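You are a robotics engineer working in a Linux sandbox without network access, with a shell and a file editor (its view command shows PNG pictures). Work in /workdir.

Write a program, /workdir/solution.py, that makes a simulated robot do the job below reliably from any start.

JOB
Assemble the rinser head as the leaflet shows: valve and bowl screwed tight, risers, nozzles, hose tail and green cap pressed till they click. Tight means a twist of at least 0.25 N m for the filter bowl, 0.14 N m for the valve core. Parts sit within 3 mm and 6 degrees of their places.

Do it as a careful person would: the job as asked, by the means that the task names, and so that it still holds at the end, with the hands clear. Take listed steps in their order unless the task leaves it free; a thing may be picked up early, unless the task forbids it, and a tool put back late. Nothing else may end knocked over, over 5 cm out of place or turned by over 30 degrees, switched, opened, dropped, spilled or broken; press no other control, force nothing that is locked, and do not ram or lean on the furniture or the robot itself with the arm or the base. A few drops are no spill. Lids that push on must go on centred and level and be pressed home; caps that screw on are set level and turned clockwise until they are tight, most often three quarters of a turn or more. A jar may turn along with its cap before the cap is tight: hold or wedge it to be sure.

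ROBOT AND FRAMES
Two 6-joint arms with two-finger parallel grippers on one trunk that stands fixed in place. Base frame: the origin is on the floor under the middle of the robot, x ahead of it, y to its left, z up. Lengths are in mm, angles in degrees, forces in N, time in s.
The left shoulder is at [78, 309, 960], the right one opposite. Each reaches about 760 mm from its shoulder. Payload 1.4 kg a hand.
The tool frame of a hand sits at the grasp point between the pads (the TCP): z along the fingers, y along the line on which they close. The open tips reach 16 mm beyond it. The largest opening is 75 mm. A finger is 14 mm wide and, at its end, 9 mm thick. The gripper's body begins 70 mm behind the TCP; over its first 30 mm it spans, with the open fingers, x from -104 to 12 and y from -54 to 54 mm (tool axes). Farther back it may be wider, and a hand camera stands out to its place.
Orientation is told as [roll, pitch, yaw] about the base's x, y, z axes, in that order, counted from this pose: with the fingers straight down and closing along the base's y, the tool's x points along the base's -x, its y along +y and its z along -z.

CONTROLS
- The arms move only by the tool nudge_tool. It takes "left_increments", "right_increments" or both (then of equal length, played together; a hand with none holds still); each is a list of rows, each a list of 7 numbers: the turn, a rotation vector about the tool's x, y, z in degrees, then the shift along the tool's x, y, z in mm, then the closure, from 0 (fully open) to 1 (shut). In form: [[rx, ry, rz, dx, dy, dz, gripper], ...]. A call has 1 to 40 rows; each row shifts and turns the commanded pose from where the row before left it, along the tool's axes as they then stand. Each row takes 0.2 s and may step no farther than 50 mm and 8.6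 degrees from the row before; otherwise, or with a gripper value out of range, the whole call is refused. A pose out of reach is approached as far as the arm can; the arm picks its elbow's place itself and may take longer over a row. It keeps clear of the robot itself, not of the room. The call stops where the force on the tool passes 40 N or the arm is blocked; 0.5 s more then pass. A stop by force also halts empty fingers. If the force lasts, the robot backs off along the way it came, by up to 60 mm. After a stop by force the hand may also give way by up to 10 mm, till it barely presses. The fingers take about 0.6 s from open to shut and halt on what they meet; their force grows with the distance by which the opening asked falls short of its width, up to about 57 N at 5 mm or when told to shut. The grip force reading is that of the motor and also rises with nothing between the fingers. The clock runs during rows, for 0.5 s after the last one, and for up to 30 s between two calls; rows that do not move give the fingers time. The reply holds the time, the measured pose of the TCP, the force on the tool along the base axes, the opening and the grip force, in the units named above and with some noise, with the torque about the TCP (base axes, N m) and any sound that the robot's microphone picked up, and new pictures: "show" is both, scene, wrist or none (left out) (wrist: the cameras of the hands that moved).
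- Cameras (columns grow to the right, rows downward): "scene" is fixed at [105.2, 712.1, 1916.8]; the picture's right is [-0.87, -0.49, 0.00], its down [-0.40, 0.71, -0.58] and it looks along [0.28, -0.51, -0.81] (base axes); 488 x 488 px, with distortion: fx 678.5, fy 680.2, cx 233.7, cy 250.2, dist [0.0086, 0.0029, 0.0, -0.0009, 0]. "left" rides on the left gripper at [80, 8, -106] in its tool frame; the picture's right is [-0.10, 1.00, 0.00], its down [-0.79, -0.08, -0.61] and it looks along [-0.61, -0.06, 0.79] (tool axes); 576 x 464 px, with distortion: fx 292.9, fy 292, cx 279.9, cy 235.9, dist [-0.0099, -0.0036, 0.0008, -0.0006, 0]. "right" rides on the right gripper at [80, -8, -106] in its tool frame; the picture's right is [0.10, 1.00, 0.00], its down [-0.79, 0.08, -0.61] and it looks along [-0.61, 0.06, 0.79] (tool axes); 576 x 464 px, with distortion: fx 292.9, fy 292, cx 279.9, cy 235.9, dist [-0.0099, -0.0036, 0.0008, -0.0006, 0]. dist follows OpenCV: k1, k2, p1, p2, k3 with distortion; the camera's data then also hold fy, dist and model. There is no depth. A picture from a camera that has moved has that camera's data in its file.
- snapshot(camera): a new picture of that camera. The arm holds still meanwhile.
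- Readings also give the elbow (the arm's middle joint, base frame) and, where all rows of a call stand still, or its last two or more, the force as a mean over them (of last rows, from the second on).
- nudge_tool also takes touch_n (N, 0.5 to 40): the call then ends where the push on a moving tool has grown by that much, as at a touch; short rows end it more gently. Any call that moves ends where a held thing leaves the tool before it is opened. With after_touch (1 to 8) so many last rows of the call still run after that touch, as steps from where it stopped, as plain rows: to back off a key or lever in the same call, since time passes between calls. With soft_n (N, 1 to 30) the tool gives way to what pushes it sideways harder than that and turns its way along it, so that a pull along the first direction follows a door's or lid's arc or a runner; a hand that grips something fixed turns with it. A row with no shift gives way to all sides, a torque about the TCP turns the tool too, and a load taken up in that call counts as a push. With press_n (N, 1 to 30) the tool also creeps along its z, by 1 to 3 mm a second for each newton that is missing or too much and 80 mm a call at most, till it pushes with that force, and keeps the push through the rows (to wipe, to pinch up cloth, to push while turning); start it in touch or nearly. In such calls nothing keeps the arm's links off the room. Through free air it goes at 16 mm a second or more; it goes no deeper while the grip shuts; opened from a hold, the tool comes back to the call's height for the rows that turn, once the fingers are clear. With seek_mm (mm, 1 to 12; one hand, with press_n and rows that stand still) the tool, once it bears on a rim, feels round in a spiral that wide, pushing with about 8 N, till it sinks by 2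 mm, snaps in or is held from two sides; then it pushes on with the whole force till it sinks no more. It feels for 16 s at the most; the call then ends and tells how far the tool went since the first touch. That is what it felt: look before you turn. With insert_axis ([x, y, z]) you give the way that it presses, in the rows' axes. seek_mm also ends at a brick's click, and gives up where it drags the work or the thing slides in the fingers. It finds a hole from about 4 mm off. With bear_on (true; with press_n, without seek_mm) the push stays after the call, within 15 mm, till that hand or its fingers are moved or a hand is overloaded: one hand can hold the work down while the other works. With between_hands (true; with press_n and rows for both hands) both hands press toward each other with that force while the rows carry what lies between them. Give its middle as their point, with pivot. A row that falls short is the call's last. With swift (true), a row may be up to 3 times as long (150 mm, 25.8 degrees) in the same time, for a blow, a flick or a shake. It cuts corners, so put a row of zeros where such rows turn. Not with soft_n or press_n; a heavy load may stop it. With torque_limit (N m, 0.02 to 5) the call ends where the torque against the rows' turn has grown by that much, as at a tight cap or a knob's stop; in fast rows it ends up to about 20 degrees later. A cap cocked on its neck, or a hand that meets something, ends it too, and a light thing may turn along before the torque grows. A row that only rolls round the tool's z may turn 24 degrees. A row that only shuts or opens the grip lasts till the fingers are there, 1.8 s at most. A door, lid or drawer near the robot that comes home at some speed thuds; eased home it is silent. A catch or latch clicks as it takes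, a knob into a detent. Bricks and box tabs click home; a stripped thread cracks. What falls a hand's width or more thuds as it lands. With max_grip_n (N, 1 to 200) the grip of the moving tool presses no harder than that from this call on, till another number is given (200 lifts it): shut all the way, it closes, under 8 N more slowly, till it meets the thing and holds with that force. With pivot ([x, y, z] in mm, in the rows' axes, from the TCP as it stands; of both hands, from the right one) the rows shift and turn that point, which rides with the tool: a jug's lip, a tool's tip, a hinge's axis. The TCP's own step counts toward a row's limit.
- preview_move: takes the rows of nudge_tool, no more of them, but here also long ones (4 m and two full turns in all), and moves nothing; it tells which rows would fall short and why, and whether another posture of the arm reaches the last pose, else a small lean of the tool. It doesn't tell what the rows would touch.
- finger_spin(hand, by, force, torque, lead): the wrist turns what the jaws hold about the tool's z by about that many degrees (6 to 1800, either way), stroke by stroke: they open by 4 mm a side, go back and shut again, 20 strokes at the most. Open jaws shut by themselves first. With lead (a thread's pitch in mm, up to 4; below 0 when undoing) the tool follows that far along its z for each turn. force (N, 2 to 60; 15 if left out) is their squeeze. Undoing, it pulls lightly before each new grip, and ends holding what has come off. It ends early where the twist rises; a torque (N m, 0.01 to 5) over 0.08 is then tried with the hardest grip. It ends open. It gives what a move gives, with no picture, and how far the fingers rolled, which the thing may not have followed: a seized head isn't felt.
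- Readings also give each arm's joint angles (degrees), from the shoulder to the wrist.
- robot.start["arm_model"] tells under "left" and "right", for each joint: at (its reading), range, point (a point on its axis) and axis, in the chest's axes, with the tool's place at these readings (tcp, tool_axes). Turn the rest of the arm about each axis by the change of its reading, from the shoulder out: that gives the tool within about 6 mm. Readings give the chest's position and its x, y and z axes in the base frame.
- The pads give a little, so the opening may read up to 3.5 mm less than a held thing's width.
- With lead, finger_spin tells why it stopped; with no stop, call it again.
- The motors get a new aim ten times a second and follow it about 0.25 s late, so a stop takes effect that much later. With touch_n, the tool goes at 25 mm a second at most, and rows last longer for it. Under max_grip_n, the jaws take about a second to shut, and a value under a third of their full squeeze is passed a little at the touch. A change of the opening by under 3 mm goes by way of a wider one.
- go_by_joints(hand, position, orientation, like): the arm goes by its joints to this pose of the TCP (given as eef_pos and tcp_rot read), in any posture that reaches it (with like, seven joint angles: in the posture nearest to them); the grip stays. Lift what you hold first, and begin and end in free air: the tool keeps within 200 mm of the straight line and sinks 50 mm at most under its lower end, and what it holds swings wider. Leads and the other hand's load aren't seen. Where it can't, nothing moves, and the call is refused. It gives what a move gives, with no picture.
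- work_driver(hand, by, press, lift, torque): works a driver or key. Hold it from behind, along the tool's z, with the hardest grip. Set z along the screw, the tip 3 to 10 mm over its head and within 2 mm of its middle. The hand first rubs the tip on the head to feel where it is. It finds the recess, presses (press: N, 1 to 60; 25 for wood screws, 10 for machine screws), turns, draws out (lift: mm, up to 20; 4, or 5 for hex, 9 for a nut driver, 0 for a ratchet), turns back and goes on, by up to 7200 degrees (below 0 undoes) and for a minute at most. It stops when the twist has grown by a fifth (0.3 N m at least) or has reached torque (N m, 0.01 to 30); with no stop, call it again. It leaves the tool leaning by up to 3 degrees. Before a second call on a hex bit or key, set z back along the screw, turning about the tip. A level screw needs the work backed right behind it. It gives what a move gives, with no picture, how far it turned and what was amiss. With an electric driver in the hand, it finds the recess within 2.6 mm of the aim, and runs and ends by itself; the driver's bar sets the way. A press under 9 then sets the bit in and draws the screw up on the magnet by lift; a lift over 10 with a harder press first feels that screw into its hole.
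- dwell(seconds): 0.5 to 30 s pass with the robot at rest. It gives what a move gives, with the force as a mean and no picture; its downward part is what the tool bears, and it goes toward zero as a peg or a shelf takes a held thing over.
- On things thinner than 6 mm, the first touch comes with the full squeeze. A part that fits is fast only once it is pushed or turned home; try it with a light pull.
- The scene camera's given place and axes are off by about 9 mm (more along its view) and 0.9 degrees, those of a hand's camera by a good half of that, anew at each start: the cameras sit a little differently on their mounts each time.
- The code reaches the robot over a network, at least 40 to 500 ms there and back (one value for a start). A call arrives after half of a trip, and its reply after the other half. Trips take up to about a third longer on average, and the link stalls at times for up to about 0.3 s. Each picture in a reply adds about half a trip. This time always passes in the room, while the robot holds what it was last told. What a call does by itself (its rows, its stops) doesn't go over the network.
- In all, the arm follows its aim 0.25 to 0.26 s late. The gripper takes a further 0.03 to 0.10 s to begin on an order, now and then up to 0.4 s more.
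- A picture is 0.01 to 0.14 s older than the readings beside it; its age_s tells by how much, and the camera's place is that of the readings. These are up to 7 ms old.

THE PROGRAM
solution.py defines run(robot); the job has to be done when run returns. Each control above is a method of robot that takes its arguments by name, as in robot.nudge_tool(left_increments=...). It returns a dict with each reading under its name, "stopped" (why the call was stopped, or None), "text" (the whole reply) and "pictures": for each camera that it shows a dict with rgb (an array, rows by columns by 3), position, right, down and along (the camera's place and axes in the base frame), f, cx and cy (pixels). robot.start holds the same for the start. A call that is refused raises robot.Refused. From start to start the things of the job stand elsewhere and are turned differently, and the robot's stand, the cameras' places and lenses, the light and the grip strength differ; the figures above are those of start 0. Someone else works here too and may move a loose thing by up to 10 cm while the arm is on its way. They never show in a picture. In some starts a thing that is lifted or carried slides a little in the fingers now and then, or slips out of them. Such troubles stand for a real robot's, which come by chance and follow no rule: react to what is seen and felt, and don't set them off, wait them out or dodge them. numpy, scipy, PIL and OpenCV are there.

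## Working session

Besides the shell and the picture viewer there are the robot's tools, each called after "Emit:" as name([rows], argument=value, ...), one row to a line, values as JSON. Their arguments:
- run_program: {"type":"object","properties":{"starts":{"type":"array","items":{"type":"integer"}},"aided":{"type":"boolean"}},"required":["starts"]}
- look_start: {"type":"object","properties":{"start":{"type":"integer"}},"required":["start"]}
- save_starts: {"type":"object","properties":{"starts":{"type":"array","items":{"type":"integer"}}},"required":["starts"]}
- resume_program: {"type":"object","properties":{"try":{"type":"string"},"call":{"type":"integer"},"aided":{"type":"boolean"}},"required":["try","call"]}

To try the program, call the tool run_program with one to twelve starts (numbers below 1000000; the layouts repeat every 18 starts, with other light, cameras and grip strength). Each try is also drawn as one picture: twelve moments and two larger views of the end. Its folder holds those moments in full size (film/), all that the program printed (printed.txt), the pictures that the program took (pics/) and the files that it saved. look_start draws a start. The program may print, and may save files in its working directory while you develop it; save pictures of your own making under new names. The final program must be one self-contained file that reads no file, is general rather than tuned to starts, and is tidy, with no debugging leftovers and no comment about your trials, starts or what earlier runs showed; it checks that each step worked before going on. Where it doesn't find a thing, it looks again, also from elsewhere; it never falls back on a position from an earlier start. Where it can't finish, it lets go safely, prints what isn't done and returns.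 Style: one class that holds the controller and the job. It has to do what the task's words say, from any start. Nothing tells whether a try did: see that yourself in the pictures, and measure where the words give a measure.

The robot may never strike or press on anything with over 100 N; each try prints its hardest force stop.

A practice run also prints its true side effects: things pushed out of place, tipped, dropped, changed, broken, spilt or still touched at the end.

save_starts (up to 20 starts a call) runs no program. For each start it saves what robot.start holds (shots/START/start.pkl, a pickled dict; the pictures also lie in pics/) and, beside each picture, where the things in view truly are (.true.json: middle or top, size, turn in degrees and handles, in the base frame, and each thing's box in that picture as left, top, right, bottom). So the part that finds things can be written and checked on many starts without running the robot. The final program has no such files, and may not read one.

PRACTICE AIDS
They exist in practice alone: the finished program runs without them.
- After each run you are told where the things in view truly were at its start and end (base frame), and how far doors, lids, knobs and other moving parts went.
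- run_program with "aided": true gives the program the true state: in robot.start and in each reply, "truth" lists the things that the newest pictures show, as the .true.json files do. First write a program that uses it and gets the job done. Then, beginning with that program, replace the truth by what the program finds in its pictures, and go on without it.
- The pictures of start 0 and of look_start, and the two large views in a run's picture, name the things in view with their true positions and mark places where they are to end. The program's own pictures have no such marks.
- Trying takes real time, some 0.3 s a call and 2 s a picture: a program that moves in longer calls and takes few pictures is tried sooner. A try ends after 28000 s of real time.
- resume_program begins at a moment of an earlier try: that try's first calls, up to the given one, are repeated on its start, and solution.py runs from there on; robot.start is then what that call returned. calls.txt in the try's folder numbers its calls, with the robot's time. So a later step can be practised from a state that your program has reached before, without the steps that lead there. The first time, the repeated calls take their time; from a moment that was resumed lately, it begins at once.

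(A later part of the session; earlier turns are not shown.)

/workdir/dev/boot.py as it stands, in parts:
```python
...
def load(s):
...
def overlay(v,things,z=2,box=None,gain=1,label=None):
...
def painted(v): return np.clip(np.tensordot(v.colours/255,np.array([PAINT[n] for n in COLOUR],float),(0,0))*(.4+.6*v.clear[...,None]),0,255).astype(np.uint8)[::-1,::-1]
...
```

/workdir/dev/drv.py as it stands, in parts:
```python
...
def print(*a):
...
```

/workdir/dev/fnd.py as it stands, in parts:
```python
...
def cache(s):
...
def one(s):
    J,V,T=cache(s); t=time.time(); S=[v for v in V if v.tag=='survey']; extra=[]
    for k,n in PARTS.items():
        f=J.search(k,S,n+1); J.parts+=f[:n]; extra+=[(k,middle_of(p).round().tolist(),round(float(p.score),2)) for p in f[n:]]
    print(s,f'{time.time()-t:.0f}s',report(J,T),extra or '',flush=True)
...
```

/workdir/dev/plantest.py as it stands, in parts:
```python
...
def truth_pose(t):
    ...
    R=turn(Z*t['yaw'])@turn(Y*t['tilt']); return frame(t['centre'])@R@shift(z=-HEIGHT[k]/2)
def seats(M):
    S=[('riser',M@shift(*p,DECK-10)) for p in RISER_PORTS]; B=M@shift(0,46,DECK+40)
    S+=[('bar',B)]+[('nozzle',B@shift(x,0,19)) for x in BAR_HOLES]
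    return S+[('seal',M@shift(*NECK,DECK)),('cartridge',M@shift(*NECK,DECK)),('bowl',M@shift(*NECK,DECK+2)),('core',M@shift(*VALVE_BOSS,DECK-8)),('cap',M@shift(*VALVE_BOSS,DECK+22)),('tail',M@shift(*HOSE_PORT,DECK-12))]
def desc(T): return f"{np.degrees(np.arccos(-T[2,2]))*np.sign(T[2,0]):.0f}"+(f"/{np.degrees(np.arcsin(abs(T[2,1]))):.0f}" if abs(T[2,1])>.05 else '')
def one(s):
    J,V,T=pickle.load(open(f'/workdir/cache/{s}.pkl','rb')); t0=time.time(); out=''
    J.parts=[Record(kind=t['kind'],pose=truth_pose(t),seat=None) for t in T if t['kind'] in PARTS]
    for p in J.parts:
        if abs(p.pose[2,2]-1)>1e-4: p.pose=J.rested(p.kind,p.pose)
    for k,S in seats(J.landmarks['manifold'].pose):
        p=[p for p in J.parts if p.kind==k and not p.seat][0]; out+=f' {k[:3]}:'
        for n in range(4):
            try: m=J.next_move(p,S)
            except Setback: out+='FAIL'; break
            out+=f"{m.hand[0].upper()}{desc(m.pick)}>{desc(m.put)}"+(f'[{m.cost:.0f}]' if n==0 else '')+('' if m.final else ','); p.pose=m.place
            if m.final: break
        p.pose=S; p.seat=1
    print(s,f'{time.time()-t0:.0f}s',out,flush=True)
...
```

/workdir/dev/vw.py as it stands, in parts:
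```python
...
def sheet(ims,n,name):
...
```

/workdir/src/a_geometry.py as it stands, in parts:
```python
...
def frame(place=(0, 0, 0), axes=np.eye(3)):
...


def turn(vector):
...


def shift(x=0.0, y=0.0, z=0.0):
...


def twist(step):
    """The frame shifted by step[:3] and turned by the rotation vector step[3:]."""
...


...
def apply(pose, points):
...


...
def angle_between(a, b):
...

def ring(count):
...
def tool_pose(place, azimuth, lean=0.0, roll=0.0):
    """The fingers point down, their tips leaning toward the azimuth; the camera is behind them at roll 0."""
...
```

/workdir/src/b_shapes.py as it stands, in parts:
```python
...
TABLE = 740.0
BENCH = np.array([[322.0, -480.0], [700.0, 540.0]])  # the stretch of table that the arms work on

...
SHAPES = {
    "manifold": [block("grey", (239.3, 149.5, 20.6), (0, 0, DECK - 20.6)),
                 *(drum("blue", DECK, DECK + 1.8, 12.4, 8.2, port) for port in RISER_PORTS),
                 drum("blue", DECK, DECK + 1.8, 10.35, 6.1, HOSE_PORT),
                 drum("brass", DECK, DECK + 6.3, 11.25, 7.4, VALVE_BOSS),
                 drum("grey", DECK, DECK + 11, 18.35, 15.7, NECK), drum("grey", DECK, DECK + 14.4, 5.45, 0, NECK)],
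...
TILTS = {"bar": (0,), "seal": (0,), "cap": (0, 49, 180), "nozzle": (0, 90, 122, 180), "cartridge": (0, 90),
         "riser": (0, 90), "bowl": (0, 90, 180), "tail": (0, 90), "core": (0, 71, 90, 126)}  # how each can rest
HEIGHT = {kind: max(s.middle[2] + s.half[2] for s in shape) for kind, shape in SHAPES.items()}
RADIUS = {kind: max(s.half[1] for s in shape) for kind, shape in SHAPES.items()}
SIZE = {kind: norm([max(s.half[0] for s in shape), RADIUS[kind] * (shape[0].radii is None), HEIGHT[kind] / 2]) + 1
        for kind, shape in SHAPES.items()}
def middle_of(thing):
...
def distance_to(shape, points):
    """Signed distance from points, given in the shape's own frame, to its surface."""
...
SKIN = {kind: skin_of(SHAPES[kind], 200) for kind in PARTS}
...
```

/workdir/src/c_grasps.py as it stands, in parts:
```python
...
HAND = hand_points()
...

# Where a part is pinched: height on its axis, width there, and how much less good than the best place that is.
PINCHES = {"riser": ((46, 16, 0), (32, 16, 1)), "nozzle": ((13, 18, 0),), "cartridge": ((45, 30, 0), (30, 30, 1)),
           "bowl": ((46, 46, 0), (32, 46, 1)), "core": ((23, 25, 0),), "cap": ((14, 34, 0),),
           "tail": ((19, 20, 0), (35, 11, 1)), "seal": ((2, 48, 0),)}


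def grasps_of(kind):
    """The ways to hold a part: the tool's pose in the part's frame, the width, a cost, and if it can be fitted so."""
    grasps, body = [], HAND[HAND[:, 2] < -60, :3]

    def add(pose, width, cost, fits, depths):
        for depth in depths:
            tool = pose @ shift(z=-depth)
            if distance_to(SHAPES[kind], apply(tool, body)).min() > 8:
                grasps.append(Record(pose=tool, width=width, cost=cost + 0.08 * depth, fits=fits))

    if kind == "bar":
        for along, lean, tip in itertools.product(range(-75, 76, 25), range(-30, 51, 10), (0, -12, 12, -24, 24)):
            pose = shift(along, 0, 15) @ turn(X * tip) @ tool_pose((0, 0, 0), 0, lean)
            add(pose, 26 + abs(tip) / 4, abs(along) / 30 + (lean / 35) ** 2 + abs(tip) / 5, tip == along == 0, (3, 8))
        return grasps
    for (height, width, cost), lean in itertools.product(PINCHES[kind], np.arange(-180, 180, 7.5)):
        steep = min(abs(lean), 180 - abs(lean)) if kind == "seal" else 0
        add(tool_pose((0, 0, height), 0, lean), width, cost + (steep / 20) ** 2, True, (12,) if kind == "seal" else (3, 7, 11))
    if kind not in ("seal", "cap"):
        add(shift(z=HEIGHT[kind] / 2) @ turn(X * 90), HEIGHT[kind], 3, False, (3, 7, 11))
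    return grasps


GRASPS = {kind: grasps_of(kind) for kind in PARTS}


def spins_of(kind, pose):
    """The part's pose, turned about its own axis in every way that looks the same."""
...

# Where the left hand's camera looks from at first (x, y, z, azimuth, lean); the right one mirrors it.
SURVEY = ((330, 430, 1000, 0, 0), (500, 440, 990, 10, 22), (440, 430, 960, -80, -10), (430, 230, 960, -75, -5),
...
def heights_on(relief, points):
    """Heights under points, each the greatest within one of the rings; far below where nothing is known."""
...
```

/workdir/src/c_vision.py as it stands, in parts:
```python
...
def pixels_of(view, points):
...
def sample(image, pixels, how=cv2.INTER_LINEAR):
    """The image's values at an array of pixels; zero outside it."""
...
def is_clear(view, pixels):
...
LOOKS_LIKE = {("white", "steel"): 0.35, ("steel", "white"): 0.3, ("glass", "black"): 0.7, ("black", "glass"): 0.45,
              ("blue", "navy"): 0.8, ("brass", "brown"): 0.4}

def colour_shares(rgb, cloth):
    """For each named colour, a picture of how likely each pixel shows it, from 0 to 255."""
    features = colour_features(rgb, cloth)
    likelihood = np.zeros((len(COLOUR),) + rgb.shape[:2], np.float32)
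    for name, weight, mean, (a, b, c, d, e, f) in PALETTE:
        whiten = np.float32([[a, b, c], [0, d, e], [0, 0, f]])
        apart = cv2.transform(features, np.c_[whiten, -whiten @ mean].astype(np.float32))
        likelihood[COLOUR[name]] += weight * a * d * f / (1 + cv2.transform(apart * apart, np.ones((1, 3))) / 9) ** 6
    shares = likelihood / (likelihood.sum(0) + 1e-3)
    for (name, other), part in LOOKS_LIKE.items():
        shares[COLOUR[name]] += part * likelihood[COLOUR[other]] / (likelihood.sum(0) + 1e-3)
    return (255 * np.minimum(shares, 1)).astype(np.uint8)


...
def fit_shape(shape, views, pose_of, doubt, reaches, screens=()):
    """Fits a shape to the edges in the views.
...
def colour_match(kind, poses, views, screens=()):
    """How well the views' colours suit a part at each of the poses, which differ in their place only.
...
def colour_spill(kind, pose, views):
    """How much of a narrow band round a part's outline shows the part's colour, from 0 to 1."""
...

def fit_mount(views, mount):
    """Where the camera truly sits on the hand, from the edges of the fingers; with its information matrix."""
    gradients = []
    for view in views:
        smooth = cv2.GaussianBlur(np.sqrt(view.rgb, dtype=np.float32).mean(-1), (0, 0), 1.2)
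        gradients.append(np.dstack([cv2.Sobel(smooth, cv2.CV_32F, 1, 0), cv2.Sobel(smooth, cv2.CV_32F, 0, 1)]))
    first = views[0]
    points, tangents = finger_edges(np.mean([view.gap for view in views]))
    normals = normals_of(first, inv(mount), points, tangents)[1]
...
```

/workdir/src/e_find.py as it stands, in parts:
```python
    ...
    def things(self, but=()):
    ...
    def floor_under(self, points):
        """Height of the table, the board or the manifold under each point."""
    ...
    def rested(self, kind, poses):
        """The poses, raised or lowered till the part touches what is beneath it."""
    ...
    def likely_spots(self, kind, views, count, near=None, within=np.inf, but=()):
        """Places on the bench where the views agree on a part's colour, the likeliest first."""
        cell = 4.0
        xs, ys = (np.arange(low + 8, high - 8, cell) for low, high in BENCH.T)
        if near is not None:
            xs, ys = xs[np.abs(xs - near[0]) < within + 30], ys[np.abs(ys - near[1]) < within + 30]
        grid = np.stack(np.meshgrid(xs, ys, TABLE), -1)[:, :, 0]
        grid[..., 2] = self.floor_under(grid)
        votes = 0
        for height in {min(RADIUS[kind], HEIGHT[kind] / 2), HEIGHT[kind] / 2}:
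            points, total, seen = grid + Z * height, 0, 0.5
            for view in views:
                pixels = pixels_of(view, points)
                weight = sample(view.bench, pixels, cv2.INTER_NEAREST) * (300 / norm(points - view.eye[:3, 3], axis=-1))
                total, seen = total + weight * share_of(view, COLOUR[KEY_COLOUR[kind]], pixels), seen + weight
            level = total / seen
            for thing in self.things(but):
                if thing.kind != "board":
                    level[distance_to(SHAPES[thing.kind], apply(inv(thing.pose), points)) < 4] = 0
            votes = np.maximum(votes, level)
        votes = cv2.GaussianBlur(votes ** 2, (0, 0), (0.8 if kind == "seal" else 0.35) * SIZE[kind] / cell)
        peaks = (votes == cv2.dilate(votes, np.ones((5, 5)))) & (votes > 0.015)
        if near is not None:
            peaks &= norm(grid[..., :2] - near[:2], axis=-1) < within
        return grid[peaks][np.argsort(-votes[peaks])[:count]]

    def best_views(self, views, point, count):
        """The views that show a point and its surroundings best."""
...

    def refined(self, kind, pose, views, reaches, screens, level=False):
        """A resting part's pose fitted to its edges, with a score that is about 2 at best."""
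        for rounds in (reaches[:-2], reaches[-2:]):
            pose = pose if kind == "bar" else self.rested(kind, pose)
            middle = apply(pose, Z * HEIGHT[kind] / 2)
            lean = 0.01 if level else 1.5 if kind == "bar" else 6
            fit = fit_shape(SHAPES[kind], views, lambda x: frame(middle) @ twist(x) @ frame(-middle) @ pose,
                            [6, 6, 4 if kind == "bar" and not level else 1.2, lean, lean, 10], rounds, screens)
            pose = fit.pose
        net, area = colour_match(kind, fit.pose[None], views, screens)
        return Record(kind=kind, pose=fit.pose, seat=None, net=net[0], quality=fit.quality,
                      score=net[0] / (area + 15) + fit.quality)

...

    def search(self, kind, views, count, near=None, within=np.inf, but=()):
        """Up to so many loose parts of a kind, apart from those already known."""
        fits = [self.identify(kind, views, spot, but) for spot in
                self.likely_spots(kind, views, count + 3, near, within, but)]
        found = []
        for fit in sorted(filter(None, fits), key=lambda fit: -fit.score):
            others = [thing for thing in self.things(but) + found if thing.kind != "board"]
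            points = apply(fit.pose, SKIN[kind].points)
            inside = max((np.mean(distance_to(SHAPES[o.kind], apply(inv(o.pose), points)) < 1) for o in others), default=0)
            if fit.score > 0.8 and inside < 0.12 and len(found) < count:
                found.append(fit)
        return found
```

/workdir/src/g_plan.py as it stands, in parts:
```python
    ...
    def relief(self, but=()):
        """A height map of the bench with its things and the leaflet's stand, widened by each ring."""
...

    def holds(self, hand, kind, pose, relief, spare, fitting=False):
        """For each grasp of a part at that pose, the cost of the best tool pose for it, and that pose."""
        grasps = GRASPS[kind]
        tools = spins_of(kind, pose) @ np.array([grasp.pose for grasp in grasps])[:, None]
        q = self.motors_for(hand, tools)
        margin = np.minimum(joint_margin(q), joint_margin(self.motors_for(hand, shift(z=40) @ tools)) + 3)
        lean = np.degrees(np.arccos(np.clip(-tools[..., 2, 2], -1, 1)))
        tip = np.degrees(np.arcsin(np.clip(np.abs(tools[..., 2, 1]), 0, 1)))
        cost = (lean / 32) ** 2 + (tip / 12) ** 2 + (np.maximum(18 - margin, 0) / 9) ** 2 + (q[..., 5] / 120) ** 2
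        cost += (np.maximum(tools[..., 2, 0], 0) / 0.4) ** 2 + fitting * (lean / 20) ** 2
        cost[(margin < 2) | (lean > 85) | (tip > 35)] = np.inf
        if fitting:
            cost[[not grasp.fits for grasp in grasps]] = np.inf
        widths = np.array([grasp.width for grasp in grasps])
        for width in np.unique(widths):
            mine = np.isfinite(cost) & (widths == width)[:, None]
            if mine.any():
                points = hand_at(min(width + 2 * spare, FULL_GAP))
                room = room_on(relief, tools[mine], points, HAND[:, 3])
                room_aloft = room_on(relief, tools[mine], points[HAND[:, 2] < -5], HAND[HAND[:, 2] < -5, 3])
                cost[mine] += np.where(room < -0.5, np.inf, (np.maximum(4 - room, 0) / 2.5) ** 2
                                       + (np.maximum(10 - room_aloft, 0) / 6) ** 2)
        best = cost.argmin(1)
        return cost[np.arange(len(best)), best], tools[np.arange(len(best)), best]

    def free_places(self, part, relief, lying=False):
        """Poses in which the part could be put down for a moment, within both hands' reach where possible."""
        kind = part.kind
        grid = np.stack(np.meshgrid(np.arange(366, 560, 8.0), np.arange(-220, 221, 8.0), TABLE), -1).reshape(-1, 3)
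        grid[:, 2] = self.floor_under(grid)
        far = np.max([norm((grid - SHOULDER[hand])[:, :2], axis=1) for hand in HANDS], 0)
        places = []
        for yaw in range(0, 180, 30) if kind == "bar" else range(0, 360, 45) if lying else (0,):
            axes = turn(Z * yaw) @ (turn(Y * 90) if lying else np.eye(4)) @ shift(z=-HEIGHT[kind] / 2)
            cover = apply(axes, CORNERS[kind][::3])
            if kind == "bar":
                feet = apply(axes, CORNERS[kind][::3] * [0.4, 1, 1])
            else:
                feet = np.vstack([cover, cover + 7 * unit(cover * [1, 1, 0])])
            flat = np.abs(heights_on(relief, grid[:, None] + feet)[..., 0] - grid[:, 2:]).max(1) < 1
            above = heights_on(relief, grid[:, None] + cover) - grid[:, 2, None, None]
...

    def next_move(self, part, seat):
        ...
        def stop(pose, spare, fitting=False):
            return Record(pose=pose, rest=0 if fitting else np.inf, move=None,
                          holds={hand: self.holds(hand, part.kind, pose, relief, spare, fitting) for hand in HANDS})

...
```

View /workdir/v/a.png

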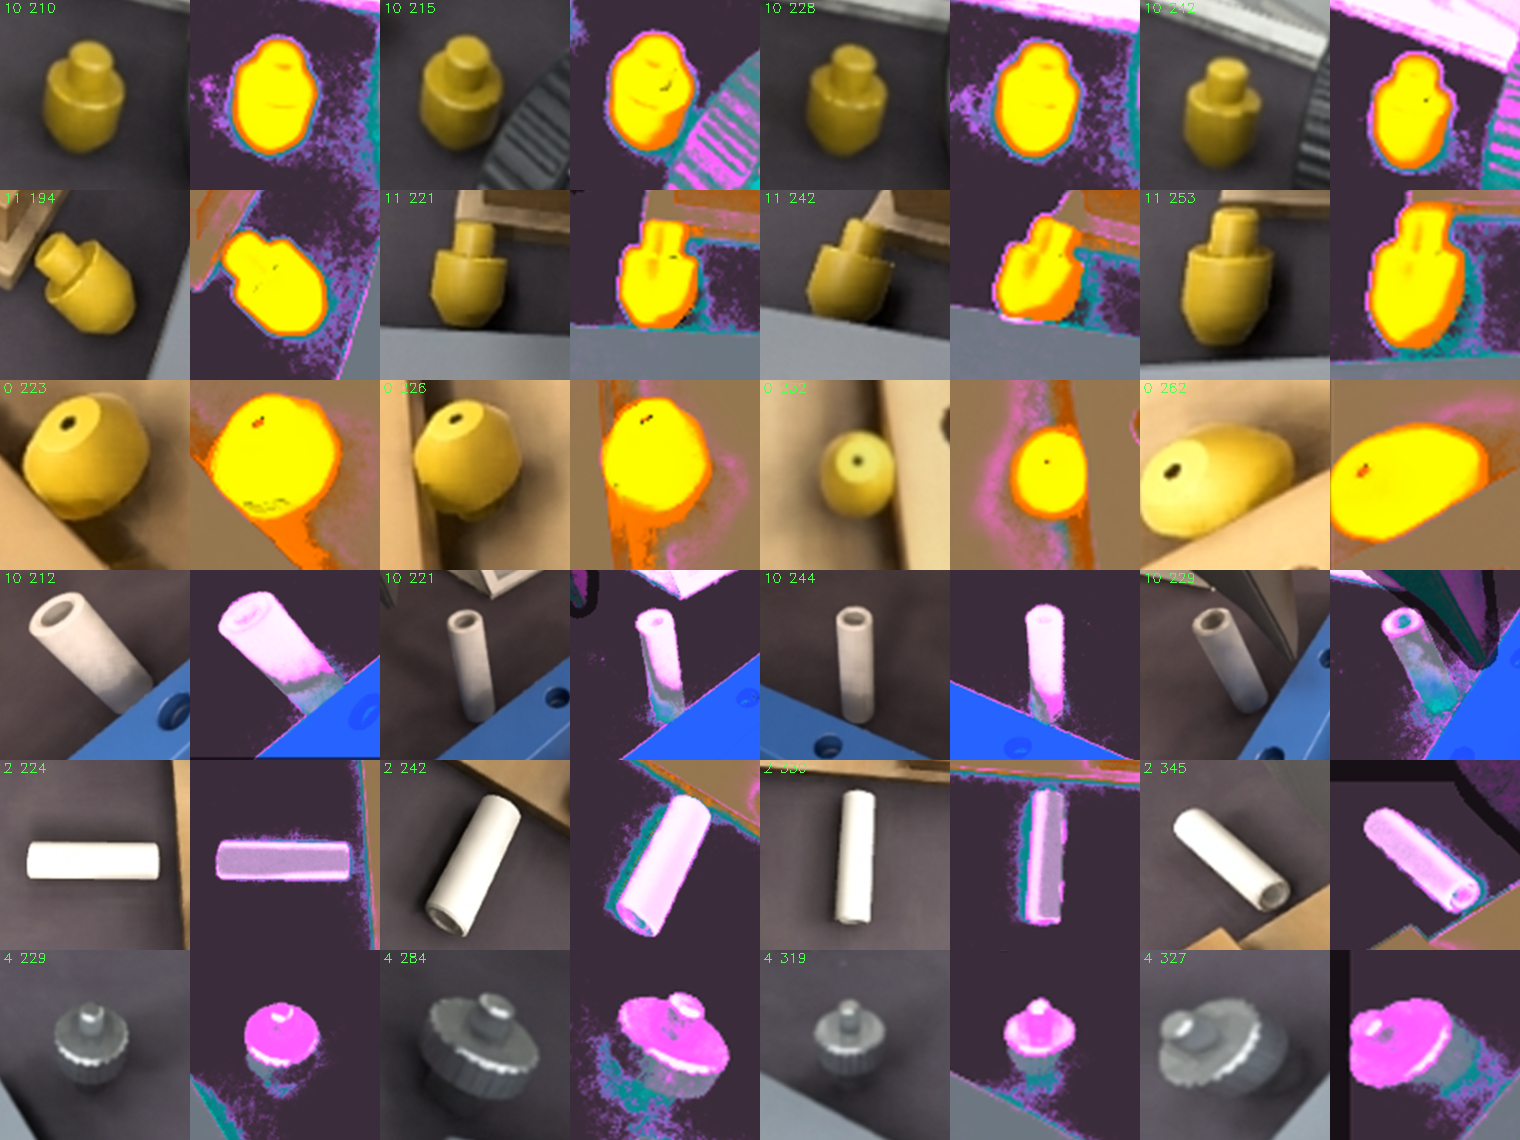

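```bash
cd /workdir; export OMP_NUM_THREADS=1 OPENBLAS_NUM_THREADS=1; python - <<'E'
p='src/c_vision.py'; s=open(p).read()
s=s.replace('''("brass", "brown"): 0.4}''','''("brass", "brown"): 0.4, ("yellow", "brass"): 0.4}''')
s=s.replace('''    return (255 * np.minimum(shares, 1)).astype(np.uint8)''','''    shares[COLOUR["white"], rgb.min(-1) > 225] = 1
    return (255 * np.minimum(shares, 1)).astype(np.uint8)''')
s=s.replace('''def fit_mount(''','''def jet_shown(pose, views):
    """Whether a nozzle's dark hole shows where it should: up to 0.7 if it does, down to -0.3 if not."""
    total = 0.0
    for view in views:
        top = pose @ shift(z=HEIGHT["nozzle"])
        hole = pixels_of(view, apply(top, np.vstack([ring(8) * radius for radius in (0, 0.7, 1.4)])))
        if angle_between(view.eye[:3, 3] - top[:3, 3], top[:3, 2]) < 65 and is_clear(view, hole).all():
            face = np.median(sample(view.rgb, pixels_of(view, apply(top, 3.2 * ring(12))))[:, :2].sum(1))
            total += np.clip(3 * (1 - sample(view.rgb, hole)[:, :2].sum(1).min() / max(face, 1)), 0, 1) - 0.3
    return total / len(views)


def fit_mount(''')
open(p,'w').write(s)
p='src/e_find.py'; s=open(p).read()
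a=s.index('    def refined('); b=s.index('    def search(')
s=s[:a]+'''    def refined(self, kind, pose, views, reaches, screens, lean=0.0):
        """A resting part's pose fitted to its edges, free to lean by about so much; it scores 2 at best."""
        for rounds in (reaches[:-2], reaches[-2:]):
            pose = pose if lean else self.rested(kind, pose)
            middle = apply(pose, Z * HEIGHT[kind] / 2)
            fit = fit_shape(SHAPES[kind], views, lambda x: frame(middle) @ twist(x) @ frame(-middle) @ pose,
                            [6, 6, 3 if lean else 1.2, lean + 0.01, lean + 0.01, 10], rounds, screens)
            pose = fit.pose
        net, area = colour_match(kind, pose[None], views, screens)
        score = net[0] / (area + 15) + fit.quality - 2 * colour_spill(kind, pose, views)
        score += 0.4 * jet_shown(pose, views) if kind == "nozzle" else 0
        return Record(kind=kind, pose=pose, seat=None, net=net[0], score=score)

    def screens_near(self, spot, size, but):
        return [thing for thing in self.things(but)
                if thing.kind != "board" and norm(middle_of(thing) - spot) < SIZE[thing.kind] + size + 60]

    def identify(self, kind, views, spot, but=()):
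        """The pose near a spot in which a part of this kind suits the views best, or None."""
        views, screens = self.best_views(views, spot + Z * 10, 4), self.screens_near(spot, SIZE[kind], but)
        steps = np.arange(-3, 4) * np.clip(SIZE[kind] / 8, 3, 6)
        places = np.array([frame(spot + [dx, dy, 0]) for dx in steps for dy in steps])
        tries = []
        for tilt in TILTS[kind] if views else ():
            yaws = range(0, 180, 6) if kind == "bar" else range(0, 360, 20) if tilt % 180 else (0,)
            for yaw in yaws[:len(yaws) // 2] if tilt and kind in BOTH_WAYS_UP else yaws:
                poses = self.rested(kind, places @ turn(Z * yaw) @ turn(Y * tilt) @ shift(z=-HEIGHT[kind] / 2))
                net = colour_match(kind, poses, views, screens)[0]
                tries.append((net.max(), tilt, poses[net.argmax()]))
        tries.sort(key=lambda attempt: -attempt[0])
        chosen = []
        for net, tilt, pose in tries:
            alike = [angle_between(pose[:3, 2], other[:3, 2]) for other_tilt, other in chosen if other_tilt == tilt]
            if net > 0.5 * tries[0][0] > 0 and len(alike) < 2 and min(alike, default=180) > 70:
                chosen.append((tilt, pose))
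        fits = [self.refined(kind, pose, views, (8, 4, 3, 2, 1.5), screens) for _, pose in chosen]
        most = max([fit.net for fit in fits] + [1])
        best = max(fits, key=lambda fit: fit.score + 0.5 * fit.net / most, default=None)
        if best and kind != "seal":
            leaning = self.refined(kind, best.pose, views, (6, 4, 3, 2, 1.5), screens, 2.5 if kind == "bar" else 6)
            if leaning.score > best.score + 0.12 and angle_between(leaning.pose[:3, 2], best.pose[:3, 2]) > 1.5:
                return leaning
        return best

'''+s[b:]
s=s.replace("fit.score > 0.8 and","fit.score > LEAST_SCORE.get(kind, 0.9) and")
open(p,'w').write(s)
p='src/b_shapes.py'; s=open(p).read()
s=s.replace('''HEIGHT = {kind''','''BOTH_WAYS_UP = ("riser", "cartridge", "seal")
LEAST_SCORE = {"core": 0.45, "bowl": 0.55, "tail": 0.7}  # these show their colour less plainly than the others
HEIGHT = {kind''',1)
open(p,'w').write(s)
E
time python dev/fnd.py 2>&1 | cut -c1-300
```

```text
0 29s med 0.9 low [(0.9, 'core'), (1.23, 'tail')] 
1 33s med 1.0 low [(0.85, 'core'), (1.15, 'bowl')] MISS riser [629.0, 217.0, 770.0] 0; 
2 30s med 1.0 low [(0.92, 'core'), (1.32, 'cartridge')] 
3 31s med 1.2 low [(0.91, 'core'), (1.18, 'cartridge')] 
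4 33s med 1.8 low [(0.87, 'core'), (1.23, 'bowl')] 
5 25s med 0.8 low [(0.78, 'core'), (0.96, 'bowl')] bowl e=[ 4.9  0.1 -4.1] tilt 7/12 sc 0.96; 
7 30s med 1.5 low [(0.73, 'bowl'), (1.17, 'cartridge')] cartridge e=[ 2.4 -1.5 -2.6] tilt 0/0 sc 1.17; MISS core [390.0, -138.0, 760.0] 0; [('riser', [690.0, -122.0, 749.0], 1.08)]
6 34s med 0.8 low [(0.84, 'core'), (1.14, 'bowl')] 
8 24s med 2.5 low [(1.01, 'core'), (1.25, 'tail')] MISS cartridge [371.0, 228.0, 770.0] 0; [('riser', [612.0, -462.0, 748.0], 0.94)]
9 33s med 1.3 low [(0.92, 'core'), (1.06, 'cartridge')] [('riser', [691.0, 85.0, 748.0], 1.03)]
10 27s med 1.2 low [(0.87, 'bowl'), (0.92, 'core')] 
11 29s med 1.1 low [(1.02, 'core'), (1.22, 'tail')] 
12 29s med 1.2 low [(0.81, 'core'), (1.01, 'tail')] 
13 31s med 1.2 low [(1.06, 'core'), (1.12, 'bowl')] nozzle e=[-0.8  0.3 -0.7] tilt 180/0 sc 1.52; 
14 34s med 1.1 low [(0.66, 'core'), (1.22, 'bowl')] cartridge e=[ 1.9 -0.4 -3. ] tilt 0/0 sc 1.31; [('riser', [694.0, -64.0, 748.0], 1.04)]
15 26s med 0.9 low [(0.77, 'bowl'), (0.92, 'core')] 
16 31s med 1.5 low [(0.82, 'core'), (1.07, 'bowl')] nozzle e=[-0.7 -1.2 -1.1] tilt 180/0 sc 1.43; 
17 26s med 1.5 low [(0.95, 'core'), (1.27, 'bowl')] 
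real	5m48.386s
user	11m9.865s
sys	0m12.991s
```

```bash
cd /workdir; cat > /tmp/a.py <<'E'
exec(open('/workdir/dev/fnd.py').read().split('def one')[0])
ims=[]
for s,kind,c in ((1,'riser',[629,217,770]),(7,'core',[390,-138,760]),(8,'cartridge',[371,228,770]),(13,'nozzle',None)):
    J,V,T=cache(s); S=[v for v in V if v.tag=='survey']
    if c is None:
        f=J.search(kind,S,4); c=[middle_of(p) for p in f if p.pose[2,2]<0][0]
    c=np.array(c,float); print(s,kind,J.likely_spots(kind,S,8).tolist()); spot=c.copy(); spot[2]=J.floor_under(spot[None])[0]; f=J.identify(kind,S,spot); print(middle_of(f),f.score,f.pose[2,2])
    for v in J.best_views(S,c,4):
        w=3*SIZE[kind]*293/norm(v.eye[:3,3]-c); ims.append(overlay(v,[],190/w,(c,w),1,f'{s} {norm(v.eye[:3,3]-c):.0f}'))
        u=Record(**vars(v)); u.rgb=(painted(v)[::-1,::-1]*(.4+.6*v.bench[...,None])).astype(np.uint8); ims.append(overlay(u,[],190/w,(c,w)))
    while len(ims)%8: ims.append(ims[0]*0)
vw.sheet(ims,8,'a')
E
python /tmp/a.py
```

```text
1 riser [[690.0, 212.0, 740.0], [690.0, 292.0, 740.0], [606.0, -268.0, 740.0], [606.0, -348.0, 740.0], [590.0, 140.0, 749.0], [690.0, -240.0, 740.0], [450.0, 336.0, 749.0], [626.0, 48.0, 740.0]]
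[628.69 217.28 769.24] 1.0035964935797022 0.9999999999688342
7 core [[434.0, 528.0, 740.0], [502.0, 528.0, 740.0], [350.0, 528.0, 740.0], [374.0, 528.0, 740.0], [594.0, 528.0, 740.0], [394.0, -140.0, 740.0], [630.0, 528.0, 740.0], [474.0, 236.0, 740.0]]
[ 389.61 -139.24  759.89] 0.8731800193335351 0.9999999999969043
8 cartridge [[610.0, -472.0, 740.0], [634.0, -24.0, 740.0], [626.0, 152.0, 740.0], [358.0, 528.0, 740.0], [534.0, 528.0, 740.0], [646.0, 528.0, 740.0], [366.0, 224.0, 740.0], [454.0, 528.0, 740.0]]
[371.52 226.45 768.32] 1.027501356699033 0.9999999996689535
13 nozzle [[610.0, 300.0, 740.0], [534.0, 108.0, 749.0], [554.0, 368.0, 740.0], [470.0, 304.0, 749.0], [482.0, 396.0, 740.0], [438.0, -188.0, 764.5999999999999]]
[553.15 367.31 752.26] 1.5386642584597907 -0.9999999999992034
```

View /workdir/v/a.png

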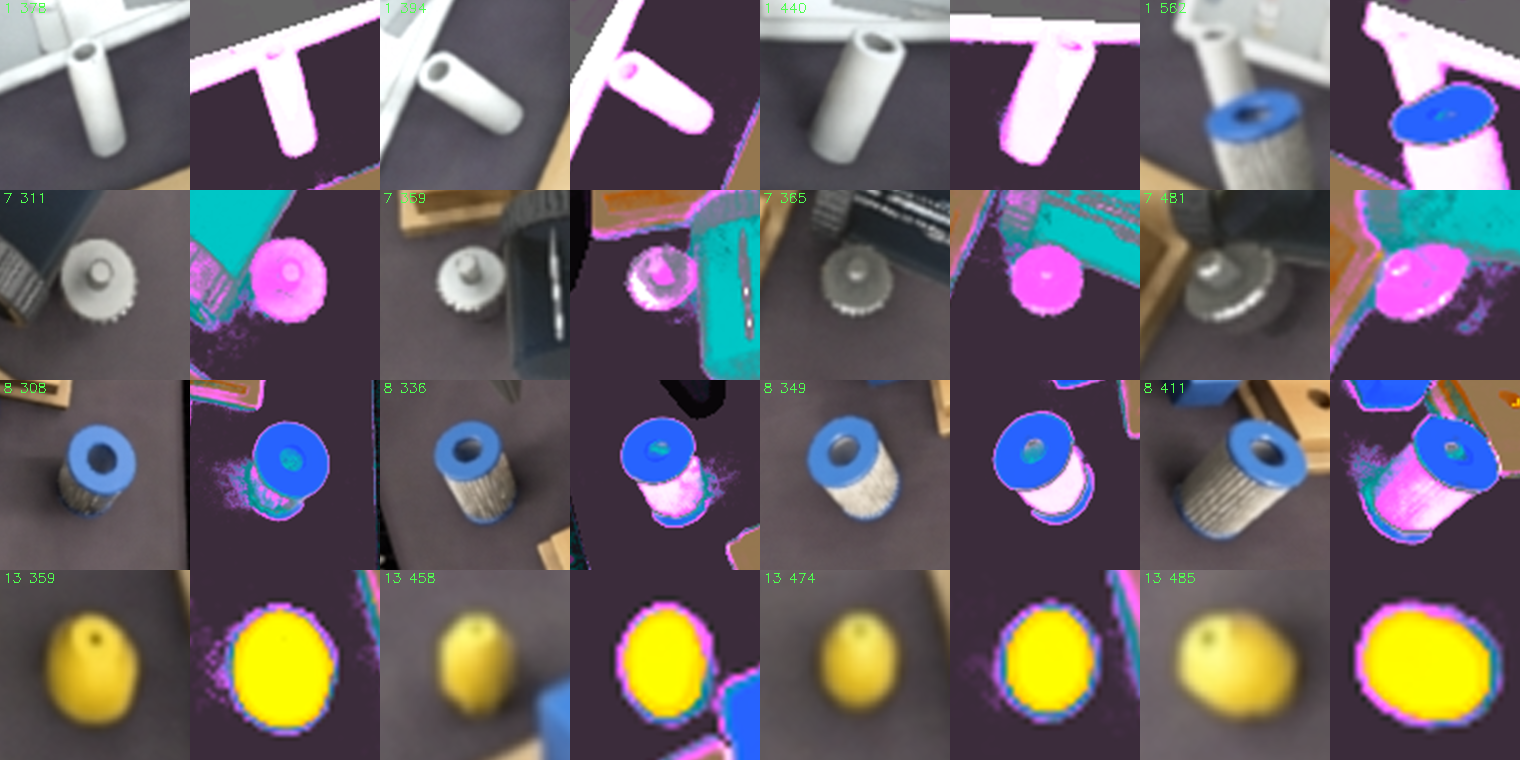

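```bash
cd /workdir; export OMP_NUM_THREADS=1 OPENBLAS_NUM_THREADS=1; python - <<'E'
p='src/c_vision.py'; s=open(p).read()
s=s.replace('''            total += np.clip(3 * (1 - sample(view.rgb, hole)[:, :2].sum(1).min() / max(face, 1)), 0, 1) - 0.3
''','''            darkness = 1 - sample(view.rgb, hole)[:, :2].sum(1).min() / max(face, 1)
            total += np.clip(darkness * norm(view.eye[:3, 3] - top[:3, 3]) / 65, 0, 1) - 0.3
''')
open(p,'w').write(s)
p='src/b_shapes.py'; s=open(p).read()
s=s.replace('[700.0, 540.0]','[700.0, 515.0]')
open(p,'w').write(s)
p='src/e_find.py'; s=open(p).read()
s=s.replace('''        votes = cv2.GaussianBlur(votes ** 2, (0, 0), (0.8 if kind == "seal" else 0.35) * SIZE[kind] / cell)
''','''        blur = (0.8 if kind == "seal" else 0.35) * SIZE[kind] / cell
        votes = cv2.GaussianBlur(votes ** 2, (0, 0), blur) - 0.8 * cv2.GaussianBlur(votes ** 2, (0, 0), 2.5 * blur)
''').replace("(votes > 0.015)","(votes > 0.008)")
s=s.replace("key=lambda fit: fit.score + 0.5 * fit.net / most, default=None)","key=lambda fit: fit.score + 0.5 * fit.net / most + 0.05 * fit.pose[2, 2], default=None)")
a=s.index('    def search(')
s=s[:a]+'''    def search(self, kind, views, count, near=None, within=np.inf, but=()):
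        """Up to so many loose parts of a kind, apart from those already known."""
        fits, found, least = [], [], LEAST_SCORE.get(kind, 0.9)
        for spot in self.likely_spots(kind, views, count + 8, near, within, but):
            fits += [fit for fit in [self.identify(kind, views, spot, but)] if fit and fit.score > least]
            found = []
            for fit in sorted(fits, key=lambda fit: -fit.score):
                points = apply(fit.pose, SKIN[kind].points)
                others = [thing for thing in self.things(but) + found if thing.kind != "board"]
                if all(np.mean(distance_to(SHAPES[o.kind], apply(inv(o.pose), points)) < 1) < 0.12 for o in others):
                    found.append(fit)
            if sum(fit.score > least + 0.35 for fit in found) >= count:
                break
        return found[:count]
'''
open(p,'w').write(s)
E
sed -i 's/f=J.search(k,S,n+1)/f=J.search(k,S,n)/' dev/fnd.py
time python dev/fnd.py 2>&1 | cut -c1-300
```

```text
0 15s med 0.9 low [(0.91, 'core'), (1.24, 'tail')] 
1 22s med 0.9 low [(0.85, 'core'), (1.14, 'bowl')] 
2 17s med 1.0 low [(0.91, 'core'), (1.32, 'cartridge')] 
3 15s med 1.2 low [(0.91, 'core'), (1.18, 'cartridge')] 
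4 22s med 1.8 low [(0.87, 'core'), (1.23, 'bowl')] 
5 18s med 0.8 low [(0.77, 'core'), (0.96, 'bowl')] bowl e=[ 5.   0.1 -4.1] tilt 7/12 sc 0.96; 
6 18s med 0.8 low [(0.84, 'core'), (1.14, 'bowl')] 
7 22s med 1.5 low [(0.73, 'bowl'), (0.86, 'core')] cartridge e=[ 2.4 -1.5 -2.6] tilt 0/0 sc 1.17; 
8 17s med 2.5 low [(1.01, 'core'), (1.03, 'cartridge')] 
9 18s med 1.3 low [(0.9, 'core'), (1.06, 'cartridge')] 
10 19s med 1.2 low [(0.87, 'bowl'), (0.92, 'core')] 
11 19s med 1.1 low [(1.02, 'core'), (1.21, 'tail')] 
12 15s med 1.2 low [(0.82, 'core'), (1.0, 'tail')] 
13 21s med 1.5 low [(1.06, 'core'), (1.12, 'bowl')] 
14 30s med 1.1 low [(0.66, 'core'), (1.21, 'bowl')] cartridge e=[ 1.9 -0.3 -3. ] tilt 0/0 sc 1.31; 
15 20s med 0.9 low [(0.8, 'bowl'), (0.91, 'core')] 
16 16s med 1.4 low [(0.81, 'core'), (1.06, 'bowl')] 
17 13s med 1.5 low [(0.95, 'core'), (1.27, 'bowl')] 
real	4m9.517s
user	7m55.479s
sys	0m12.072s
```

```bash
cd /workdir; export OMP_NUM_THREADS=1 OPENBLAS_NUM_THREADS=1; python - <<'E'
p='src/c_grasps.py'; s=open(p).read()
a=s.index('\n\n# Where a part is pinched'); b=s.index('GRASPS = ')
s=s[:a]+'''
# Where a part is pinched: height on its axis, width there, and how much less good than the best place that is.
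PINCHES = {"riser": ((46, 16, 0), (32, 16, 1)), "nozzle": ((13.5, 18, 0),), "cartridge": ((45, 30, 0), (30, 30, 1)),
           "bowl": ((46, 48, 0), (32, 48, 1)), "core": ((23, 25, 0),), "cap": ((14, 34, 0),),
           "tail": ((21, 20, 0), (36, 12, 2)), "seal": ((2, 48, 0),)}


def grasps_of(kind):
    """The ways to hold a part: the tool's pose in the part's frame, the width, a cost, and if it can be fitted so."""
    grasps, body = [], HAND[HAND[:, 2] < -60, :3]

    def add(pose, width, cost, fits, depths):
        for depth in depths:
            tool = pose @ shift(z=-depth)
            if distance_to(SHAPES[kind], apply(tool, body)).min() > 8:
                grasps.append(Record(pose=tool, depth=depth, width=width, fits=fits,
                                     cost=cost + 0.08 * depth + 1.2 * max(depth - 11, 0)))

    if kind == "bar":
        for along, lean, tip in itertools.product(range(-75, 76, 25), range(-30, 61, 10), range(-33, 34, 11)):
            pose = shift(along, 0, 15) @ turn(X * tip) @ tool_pose((0, 0, 0), 0, lean)
            add(pose, 26 + abs(tip) / 4, abs(along) / 30 + (lean / 35) ** 2 + abs(tip) / 5, tip == along == 0, (3, 8))
        return grasps
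    depths = {"seal": (11, 14), "nozzle": (4, 8, 11, 12.5)}.get(kind, (3, 7, 11))
    for (height, width, cost), lean in itertools.product(PINCHES[kind], np.arange(-180, 180, 7.5)):
        steep = min(abs(lean), 180 - abs(lean)) if kind == "seal" else 0
        add(tool_pose((0, 0, height), 0, lean), width, cost + (steep / 20) ** 2, True, depths)
    if kind not in ("seal", "cap"):
        add(shift(z=HEIGHT[kind] / 2) @ turn(X * 90), HEIGHT[kind], 3, False, (3, 7, 11))
    return grasps


'''+s[b:]
s=s.replace('''# Where the left hand's camera''','''
def seat(kind, at, foot, mouth, manner, slack=0.0):
    """Where a part goes on the manifold: the heights over the deck of its foot there, and of what it enters.

    The fingers may let go of it by the slack short of that.
    """
    return Record(kind=kind, place=np.array([*at, DECK + foot]), mouth=DECK + mouth, manner=manner, slack=slack)


LEAFLET = (*(seat("riser", port, -12.6, 1.8, "click") for port in RISER_PORTS),
           seat("bar", (0, 46), 35.4, 47.4, "rest"),
           *(seat("nozzle", (x, 46), 53.4, 61.4, "click", 1.5) for x in sorted(BAR_HOLES, key=abs)),
           seat("seal", NECK, 0, 11, "rest", 5),
           seat("cartridge", NECK, -0.6, 14.4, "rest"),
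           seat("bowl", NECK, 7.4, 11, "screw"),
           seat("core", VALVE_BOSS, -4.6, 6.3, "screw"),
           seat("cap", VALVE_BOSS, 21.5, 31, "click"),
           seat("tail", HOSE_PORT, -11.6, 1.8, "click"))

# Where the left hand's camera''')
open(p,'w').write(s)

p='src/g_plan.py'; s=open(p).read()
s=s.replace('''    def holds(self, hand, kind, pose, relief, spare, fitting=False):
        """For each grasp of a part at that pose, the cost of the best tool pose for it, and that pose."""
        grasps = GRASPS[kind]
''','''    def holds(self, hand, kind, grasps, pose, relief, spare, fitting=False):
        """For each grasp of a part at that pose, the cost of the best tool pose for it, and that pose."""
''').replace("self.holds(hand, part.kind, pose, relief, spare, fitting)","self.holds(hand, part.kind, GRASPS[part.kind], pose, relief, spare, fitting)")
s=s.replace('''        places = []
        for yaw in range(0, 180, 30)''','''        places = []
        if kind == "seal" and "board" in self.landmarks:
            places = [self.rested(kind, self.landmarks["board"].pose @ shift(x, -78)) for x in (-110, -60, 60, 110)]
            places = [pose for pose in places if heights_on(relief, apply(pose, CORNERS[kind]))[:, 2].max() < pose[2, 3] + 1]
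        for yaw in range(0, 180, 30)''')
open(p,'w').write(s)
p='dev/plantest.py'; s=open(p).read()
a=s.index('def seats'); b=s.index('def desc')
s=s[:a]+"def seats(M): return [(t.kind,M@frame(t.place+Z*t.slack)) for t in LEAFLET]\n"+s[b:]
open(p,'w').write(s)
E
python dev/plantest.py | cut -c1-400
```

```text
0 19s  ris:R-38>-38[13] ris:R0>0[6] bar:L0>0[14],R0>0 noz:R-15>-15[11] noz:L-23>-23[15],R0>0 noz:R0>0[7] noz:R0>0[7] sea:L0>0[15],R0>0 car:L-38>-38[13] bow:R-38>-38[13] cor:R-30>-30[11] cap:L-38>-38[16],R0>0 tai:L0>0[15],R-8>-8
1 33s  ris:L0>0[13],R0>0 ris:L-30>-30[11] bar:L-5>0[14],R0>0 noz:L0>0[14],R0>0 noz:FAIL noz:L0>0[14],R0>0 noz:L0>0[36],R-45>45 sea:L0>0[21],R-23>-23 car:L-30>-30[15],R-15>-15 bow:R-30>-30[10] cor:L-38>-38[16],R-8>-8 cap:R-23>-23[9] tai:R-8>-8[8]
2 24s  ris:R-30>-30[10] ris:L0>0[34],R-45>45 bar:FAIL noz:L0>0[15],R0>0 noz:R-8>-8[10] noz:R-23>-23[12] noz:R-8>-8[8] sea:L8>8[10] car:L-23>-23[8] bow:L-38>-38[13] cor:L-19>0[34],L30>-60 cap:L-30>-30[13] tai:R-38>-38[15]
3 23s  ris:L0>0[13],R0>0 ris:R-38>-38[13] bar:FAIL noz:L0>0[14],R0>0 noz:R0>0[8] noz:L0>0[15],R0>0 noz:L-8>-8[14],R0>0 sea:L-8>-8[15],R0>0 car:R8>8[8] bow:R-38>-38[13] cor:R-8>-8[7] cap:R0>0[7] tai:R-30>-30[12]
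4 22s  ris:R-8>-8[7] ris:L0>0[13],R0>0 bar:L0>0[16],R-10>-10 noz:L0>0[15],R0>0 noz:L-30>-30[17],R0>0 noz:R0>0[11] noz:L-8>-8[15],R0>0 sea:L-8>-8[16],R0>0 car:R0>0[6] bow:R-30>-30[10] cor:R-23>-23[10] cap:R0>0[8] tai:R0>0[7]
5 30s  ris:L-38>-38[13] ris:R-23>-23[8] bar:L0>0[15],R-10>-10 noz:L0>0[15],R0>0 noz:L0>0[30],R-52>38 noz:R0>0[8] noz:L-8>-8[20],R-23>-23 sea:L0>0[15],R0>0 car:L0>0[14],R-15>-15 bow:R-42/6>-52[18] cor:L-8>-8[13],R-8>-8 cap:L0>0[14],R0>0 tai:R-30>-30[12]
6 30s  ris:R0>0[6] ris:L-45>-45[15] bar:L10>10[17],R0>0 noz:R0>0[8] noz:R0>0[8] noz:R-30>-30[15] noz:L-0>-0[33],R38>-52,R0>0 sea:L0>0[15],R0>0 car:L-30>-30[15],R0>0 bow:L-8>-8[13],R0>0 cor:R8>8[9] cap:R-23>-23[9] tai:L-30>-30[15],R0>0
7 22s  ris:L-8>-8[36],R-45>45 ris:R-30>-30[10] bar:FAIL noz:R-30>-30[16] noz:R8>8[11] noz:FAIL noz:R-23>-23[12] sea:R0>0[9] car:R-38>-38[13] bow:R1>0[27],R31/10>-60,R0>0 cor:R0>0[7] cap:R-30>-30[11] tai:R0>0[7]
8 17s  ris:L-38>-38[18],R-23>-23 ris:R-45>-45[15] bar:L0/11>0/11[21],R-10>-10 noz:R-23>-23[12] noz:R-8>-8[8] noz:L-23>-23[22],R-30>-30 noz:L-8>-8[14],R0>0 sea:R8>8[12] car:R-38>-38[13] bow:R0>0[7] cor:R-38>-38[13] cap:R0>0[7] tai:R-30>-30[12]
9 29s  ris:L30>-60[21],R0>0 ris:L-38>-38[13] bar:L0>0[14],R0>0 noz:L0>0[14],R0>0 noz:L-30>-30[16],R0>0 noz:L0>0[14],R0>0 noz:L0>0[14],R0>0 sea:L0>0[21],R-23>-23 car:L-38>-38[14] bow:L-38>-38[14] cor:R-15>-15[8] cap:R-38>-38[14] tai:R-30>-30[15]
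10 38s  ris:L-30>-30[14],R0>0 ris:L-8>-8[13],R0>0 bar:L12/11>0/11[20],R-10>-10 noz:L-8>-8[14],R0>0 noz:R-45>45[43],R38>-52,R0>0 noz:R-38>-38[18] noz:L-30>-30[17],R0>0 sea:R-23>-23[15] car:L-45>45[23],R-23>-23 bow:R-38/10>-39/10[36],R-45>45 cor:R-8>-8[7] cap:L0>0[15],R0>0 tai:L-8>-8[14],R0>0
11 16s  ris:L-30>-30[10] ris:L-30>-30[10] bar:L-20>-20[9] noz:L15>15[12] noz:FAIL noz:L-8>-8[16],R0>0 noz:R0>0[9] sea:L0>0[8] car:L-38>-38[13] bow:R-38>-38[13] cor:L-30>-30[13] cap:R8>8[9] tai:L0>0[14],R0>0
13 20s  ris:L-38>-38[13] ris:R-23>-23[8] bar:L-30>-30[14] noz:L-30>-30[14] noz:L0>0[16],R0>0 noz:L8>8[10] noz:L-23>-23[19],R-23>-23 sea:L0>0[17],R0>0 car:R-45>-45[17] bow:L-30>-30[15],R-15>-15 cor:L-30>-30[15],R0>0 cap:R0>0[7] tai:L-23>-23[11]
12 30s  ris:R-23>-23[9] ris:L0>0[12],R0>0 bar:FAIL noz:L0>0[17],R8>8 noz:R-8>-8[8] noz:L0>0[21],R-30>-30 noz:L-41>-8[34],L38>-52,R0>0 sea:L-23>-23[14] car:R-15>-15[7] bow:L-30>-30[10] cor:L0>0[16],R-23>-23 cap:R-30>-30[11] tai:L-8>-8[33],L30>-60
14 25s  ris:L0>0[16],R-30>-30 ris:L-8>-8[13],R0>0 bar:L0>0[19],R-30>-30 noz:R-23>-23[13] noz:R-40>-0[39],R-52>38 noz:L0>0[21],R-30>-30 noz:L-23>-23[17],R0>0 sea:L-8>-8[15],R0>0 car:R0>0[7] bow:R0>0[6] cor:R-30>-30[11] cap:L-30>-30[15],R-8>-8 tai:R-15>-15[8]
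15 38s  ris:L-8>-8[13],R0>0 ris:L-30>-30[10] bar:FAIL noz:L-8>-8[14],R0>0 noz:L-26>8[34],R-45>45 noz:L0>0[32],R-45>45 noz:FAIL sea:L0>0[17],R0>0 car:L-38>-38[13] bow:L-21>-23[28],R-53/10>38 cor:L-15>-15[13],R-8>-8 cap:R-15>-15[8] tai:L-8>-8[14],R0>0
16 28s  ris:L0>0[13],R0>0 ris:L0>0[13],R0>0 bar:L0/11>0/11[22],R0>0 noz:R-23>-23[12] noz:R0>0[9] noz:L0>0[16],R0>0 noz:FAIL sea:L-8>-8[16],R0>0 car:R-8>-8[7] bow:L-45>-45[17],R0>0 cor:R-30>-30[10] cap:L-45>-45[18],R0>0 tai:L0>0[14],R0>0
17 22s  ris:R-23>-23[8] ris:R-38>-38[15] bar:L0>0[15],R-10>-10 noz:L8>8[16],R0>0 noz:R-8>-8[8] noz:L0>0[19],R-30>-30 noz:R-15>-15[10] sea:L0>0[16],R0>0 car:L-45>45[20],R0>0 bow:L-38>-38[13] cor:L-38>-38[13] cap:R-23>-23[9] tai:R-23>-23[11]
```

```bash
cd /workdir; export OMP_NUM_THREADS=1 OPENBLAS_NUM_THREADS=1; cat > /tmp/a.py <<'E'
exec(open('/workdir/dev/plantest.py').read().split('def one')[0])
ims=[]
for s,kind in ((1,'nozzle'),(7,'nozzle'),(11,'nozzle'),(15,'nozzle'),(16,'nozzle'),(2,'bar'),(3,'bar'),(7,'bar'),(12,'bar'),(15,'bar')):
    J,V,T=pickle.load(open(f'/workdir/cache/{s}.pkl','rb'))
    J.parts=[Record(kind=t['kind'],pose=truth_pose(t),seat=None,t=t) for t in T if t['kind'] in PARTS]
    for p in J.parts:
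        if abs(p.pose[2,2]-1)>1e-4: p.pose=J.rested(p.kind,p.pose)
    for p in J.parts:
        if p.kind!=kind: continue
        r=J.relief([p]); c=[J.holds(h,kind,GRASPS[kind],p.pose,r,8)[0].min() for h in HANDS]
        r0=r*0+TABLE; c0=[J.holds(h,kind,GRASPS[kind],p.pose,r0,8)[0].min() for h in HANDS]
        if min(c)>8 or kind=='bar':
            print(s,kind,p.t['centre'],p.t['tilt'],p.t['yaw'],np.round(c,1),np.round(c0,1))
            im=np.clip((J.relief()[...,0]-735)*3.5,0,255).astype(np.uint8); im=cv2.cvtColor(im,cv2.COLOR_GRAY2RGB); u=(middle_of(p)[:2]-RELIEF_CORNER)/2
            cv2.circle(im,tuple(int(a) for a in u),2,(255,0,0),-1); im=cv2.resize(cv2.getRectSubPix(im,(140,140),tuple(map(float,u))),None,fx=2,fy=2,interpolation=0).transpose(1,0,2)[::-1,::-1].copy()
            cv2.putText(im,f'{s} {kind}',(3,12),0,0.45,(80,255,80),1); ims.append(im)
vw.sheet(ims,5,'a')
E
python /tmp/a.py
```

```text
1 nozzle [642.0, 99.0, 753.0] 0 -89.0 [inf inf] [1.4 inf]
7 nozzle [649.0, -16.0, 753.0] 0 -89.0 [inf inf] [inf  2.]
11 nozzle [392.0, 23.0, 751.0] 123 173.0 [inf inf] [0.1 0.2]
15 nozzle [613.0, 237.0, 751.0] 123 -157.0 [inf inf] [0.7 inf]
15 nozzle [445.0, 183.0, 760.0] 123 122.0 [inf inf] [0.1 5.5]
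2 bar [644.0, 337.0, 753.0] 0 -95.0 [inf inf] [inf inf]
3 bar [664.0, 156.0, 753.0] 0 88.0 [inf inf] [inf inf]
7 bar [557.0, 171.0, 762.0] 0 108.0 [0.3 inf] [0.3 8.8]
12 bar [631.0, 72.0, 753.0] 0 -83.0 [inf inf] [3.6 inf]
15 bar [638.0, 1.0, 753.0] 0 -85.0 [inf inf] [inf inf]
```

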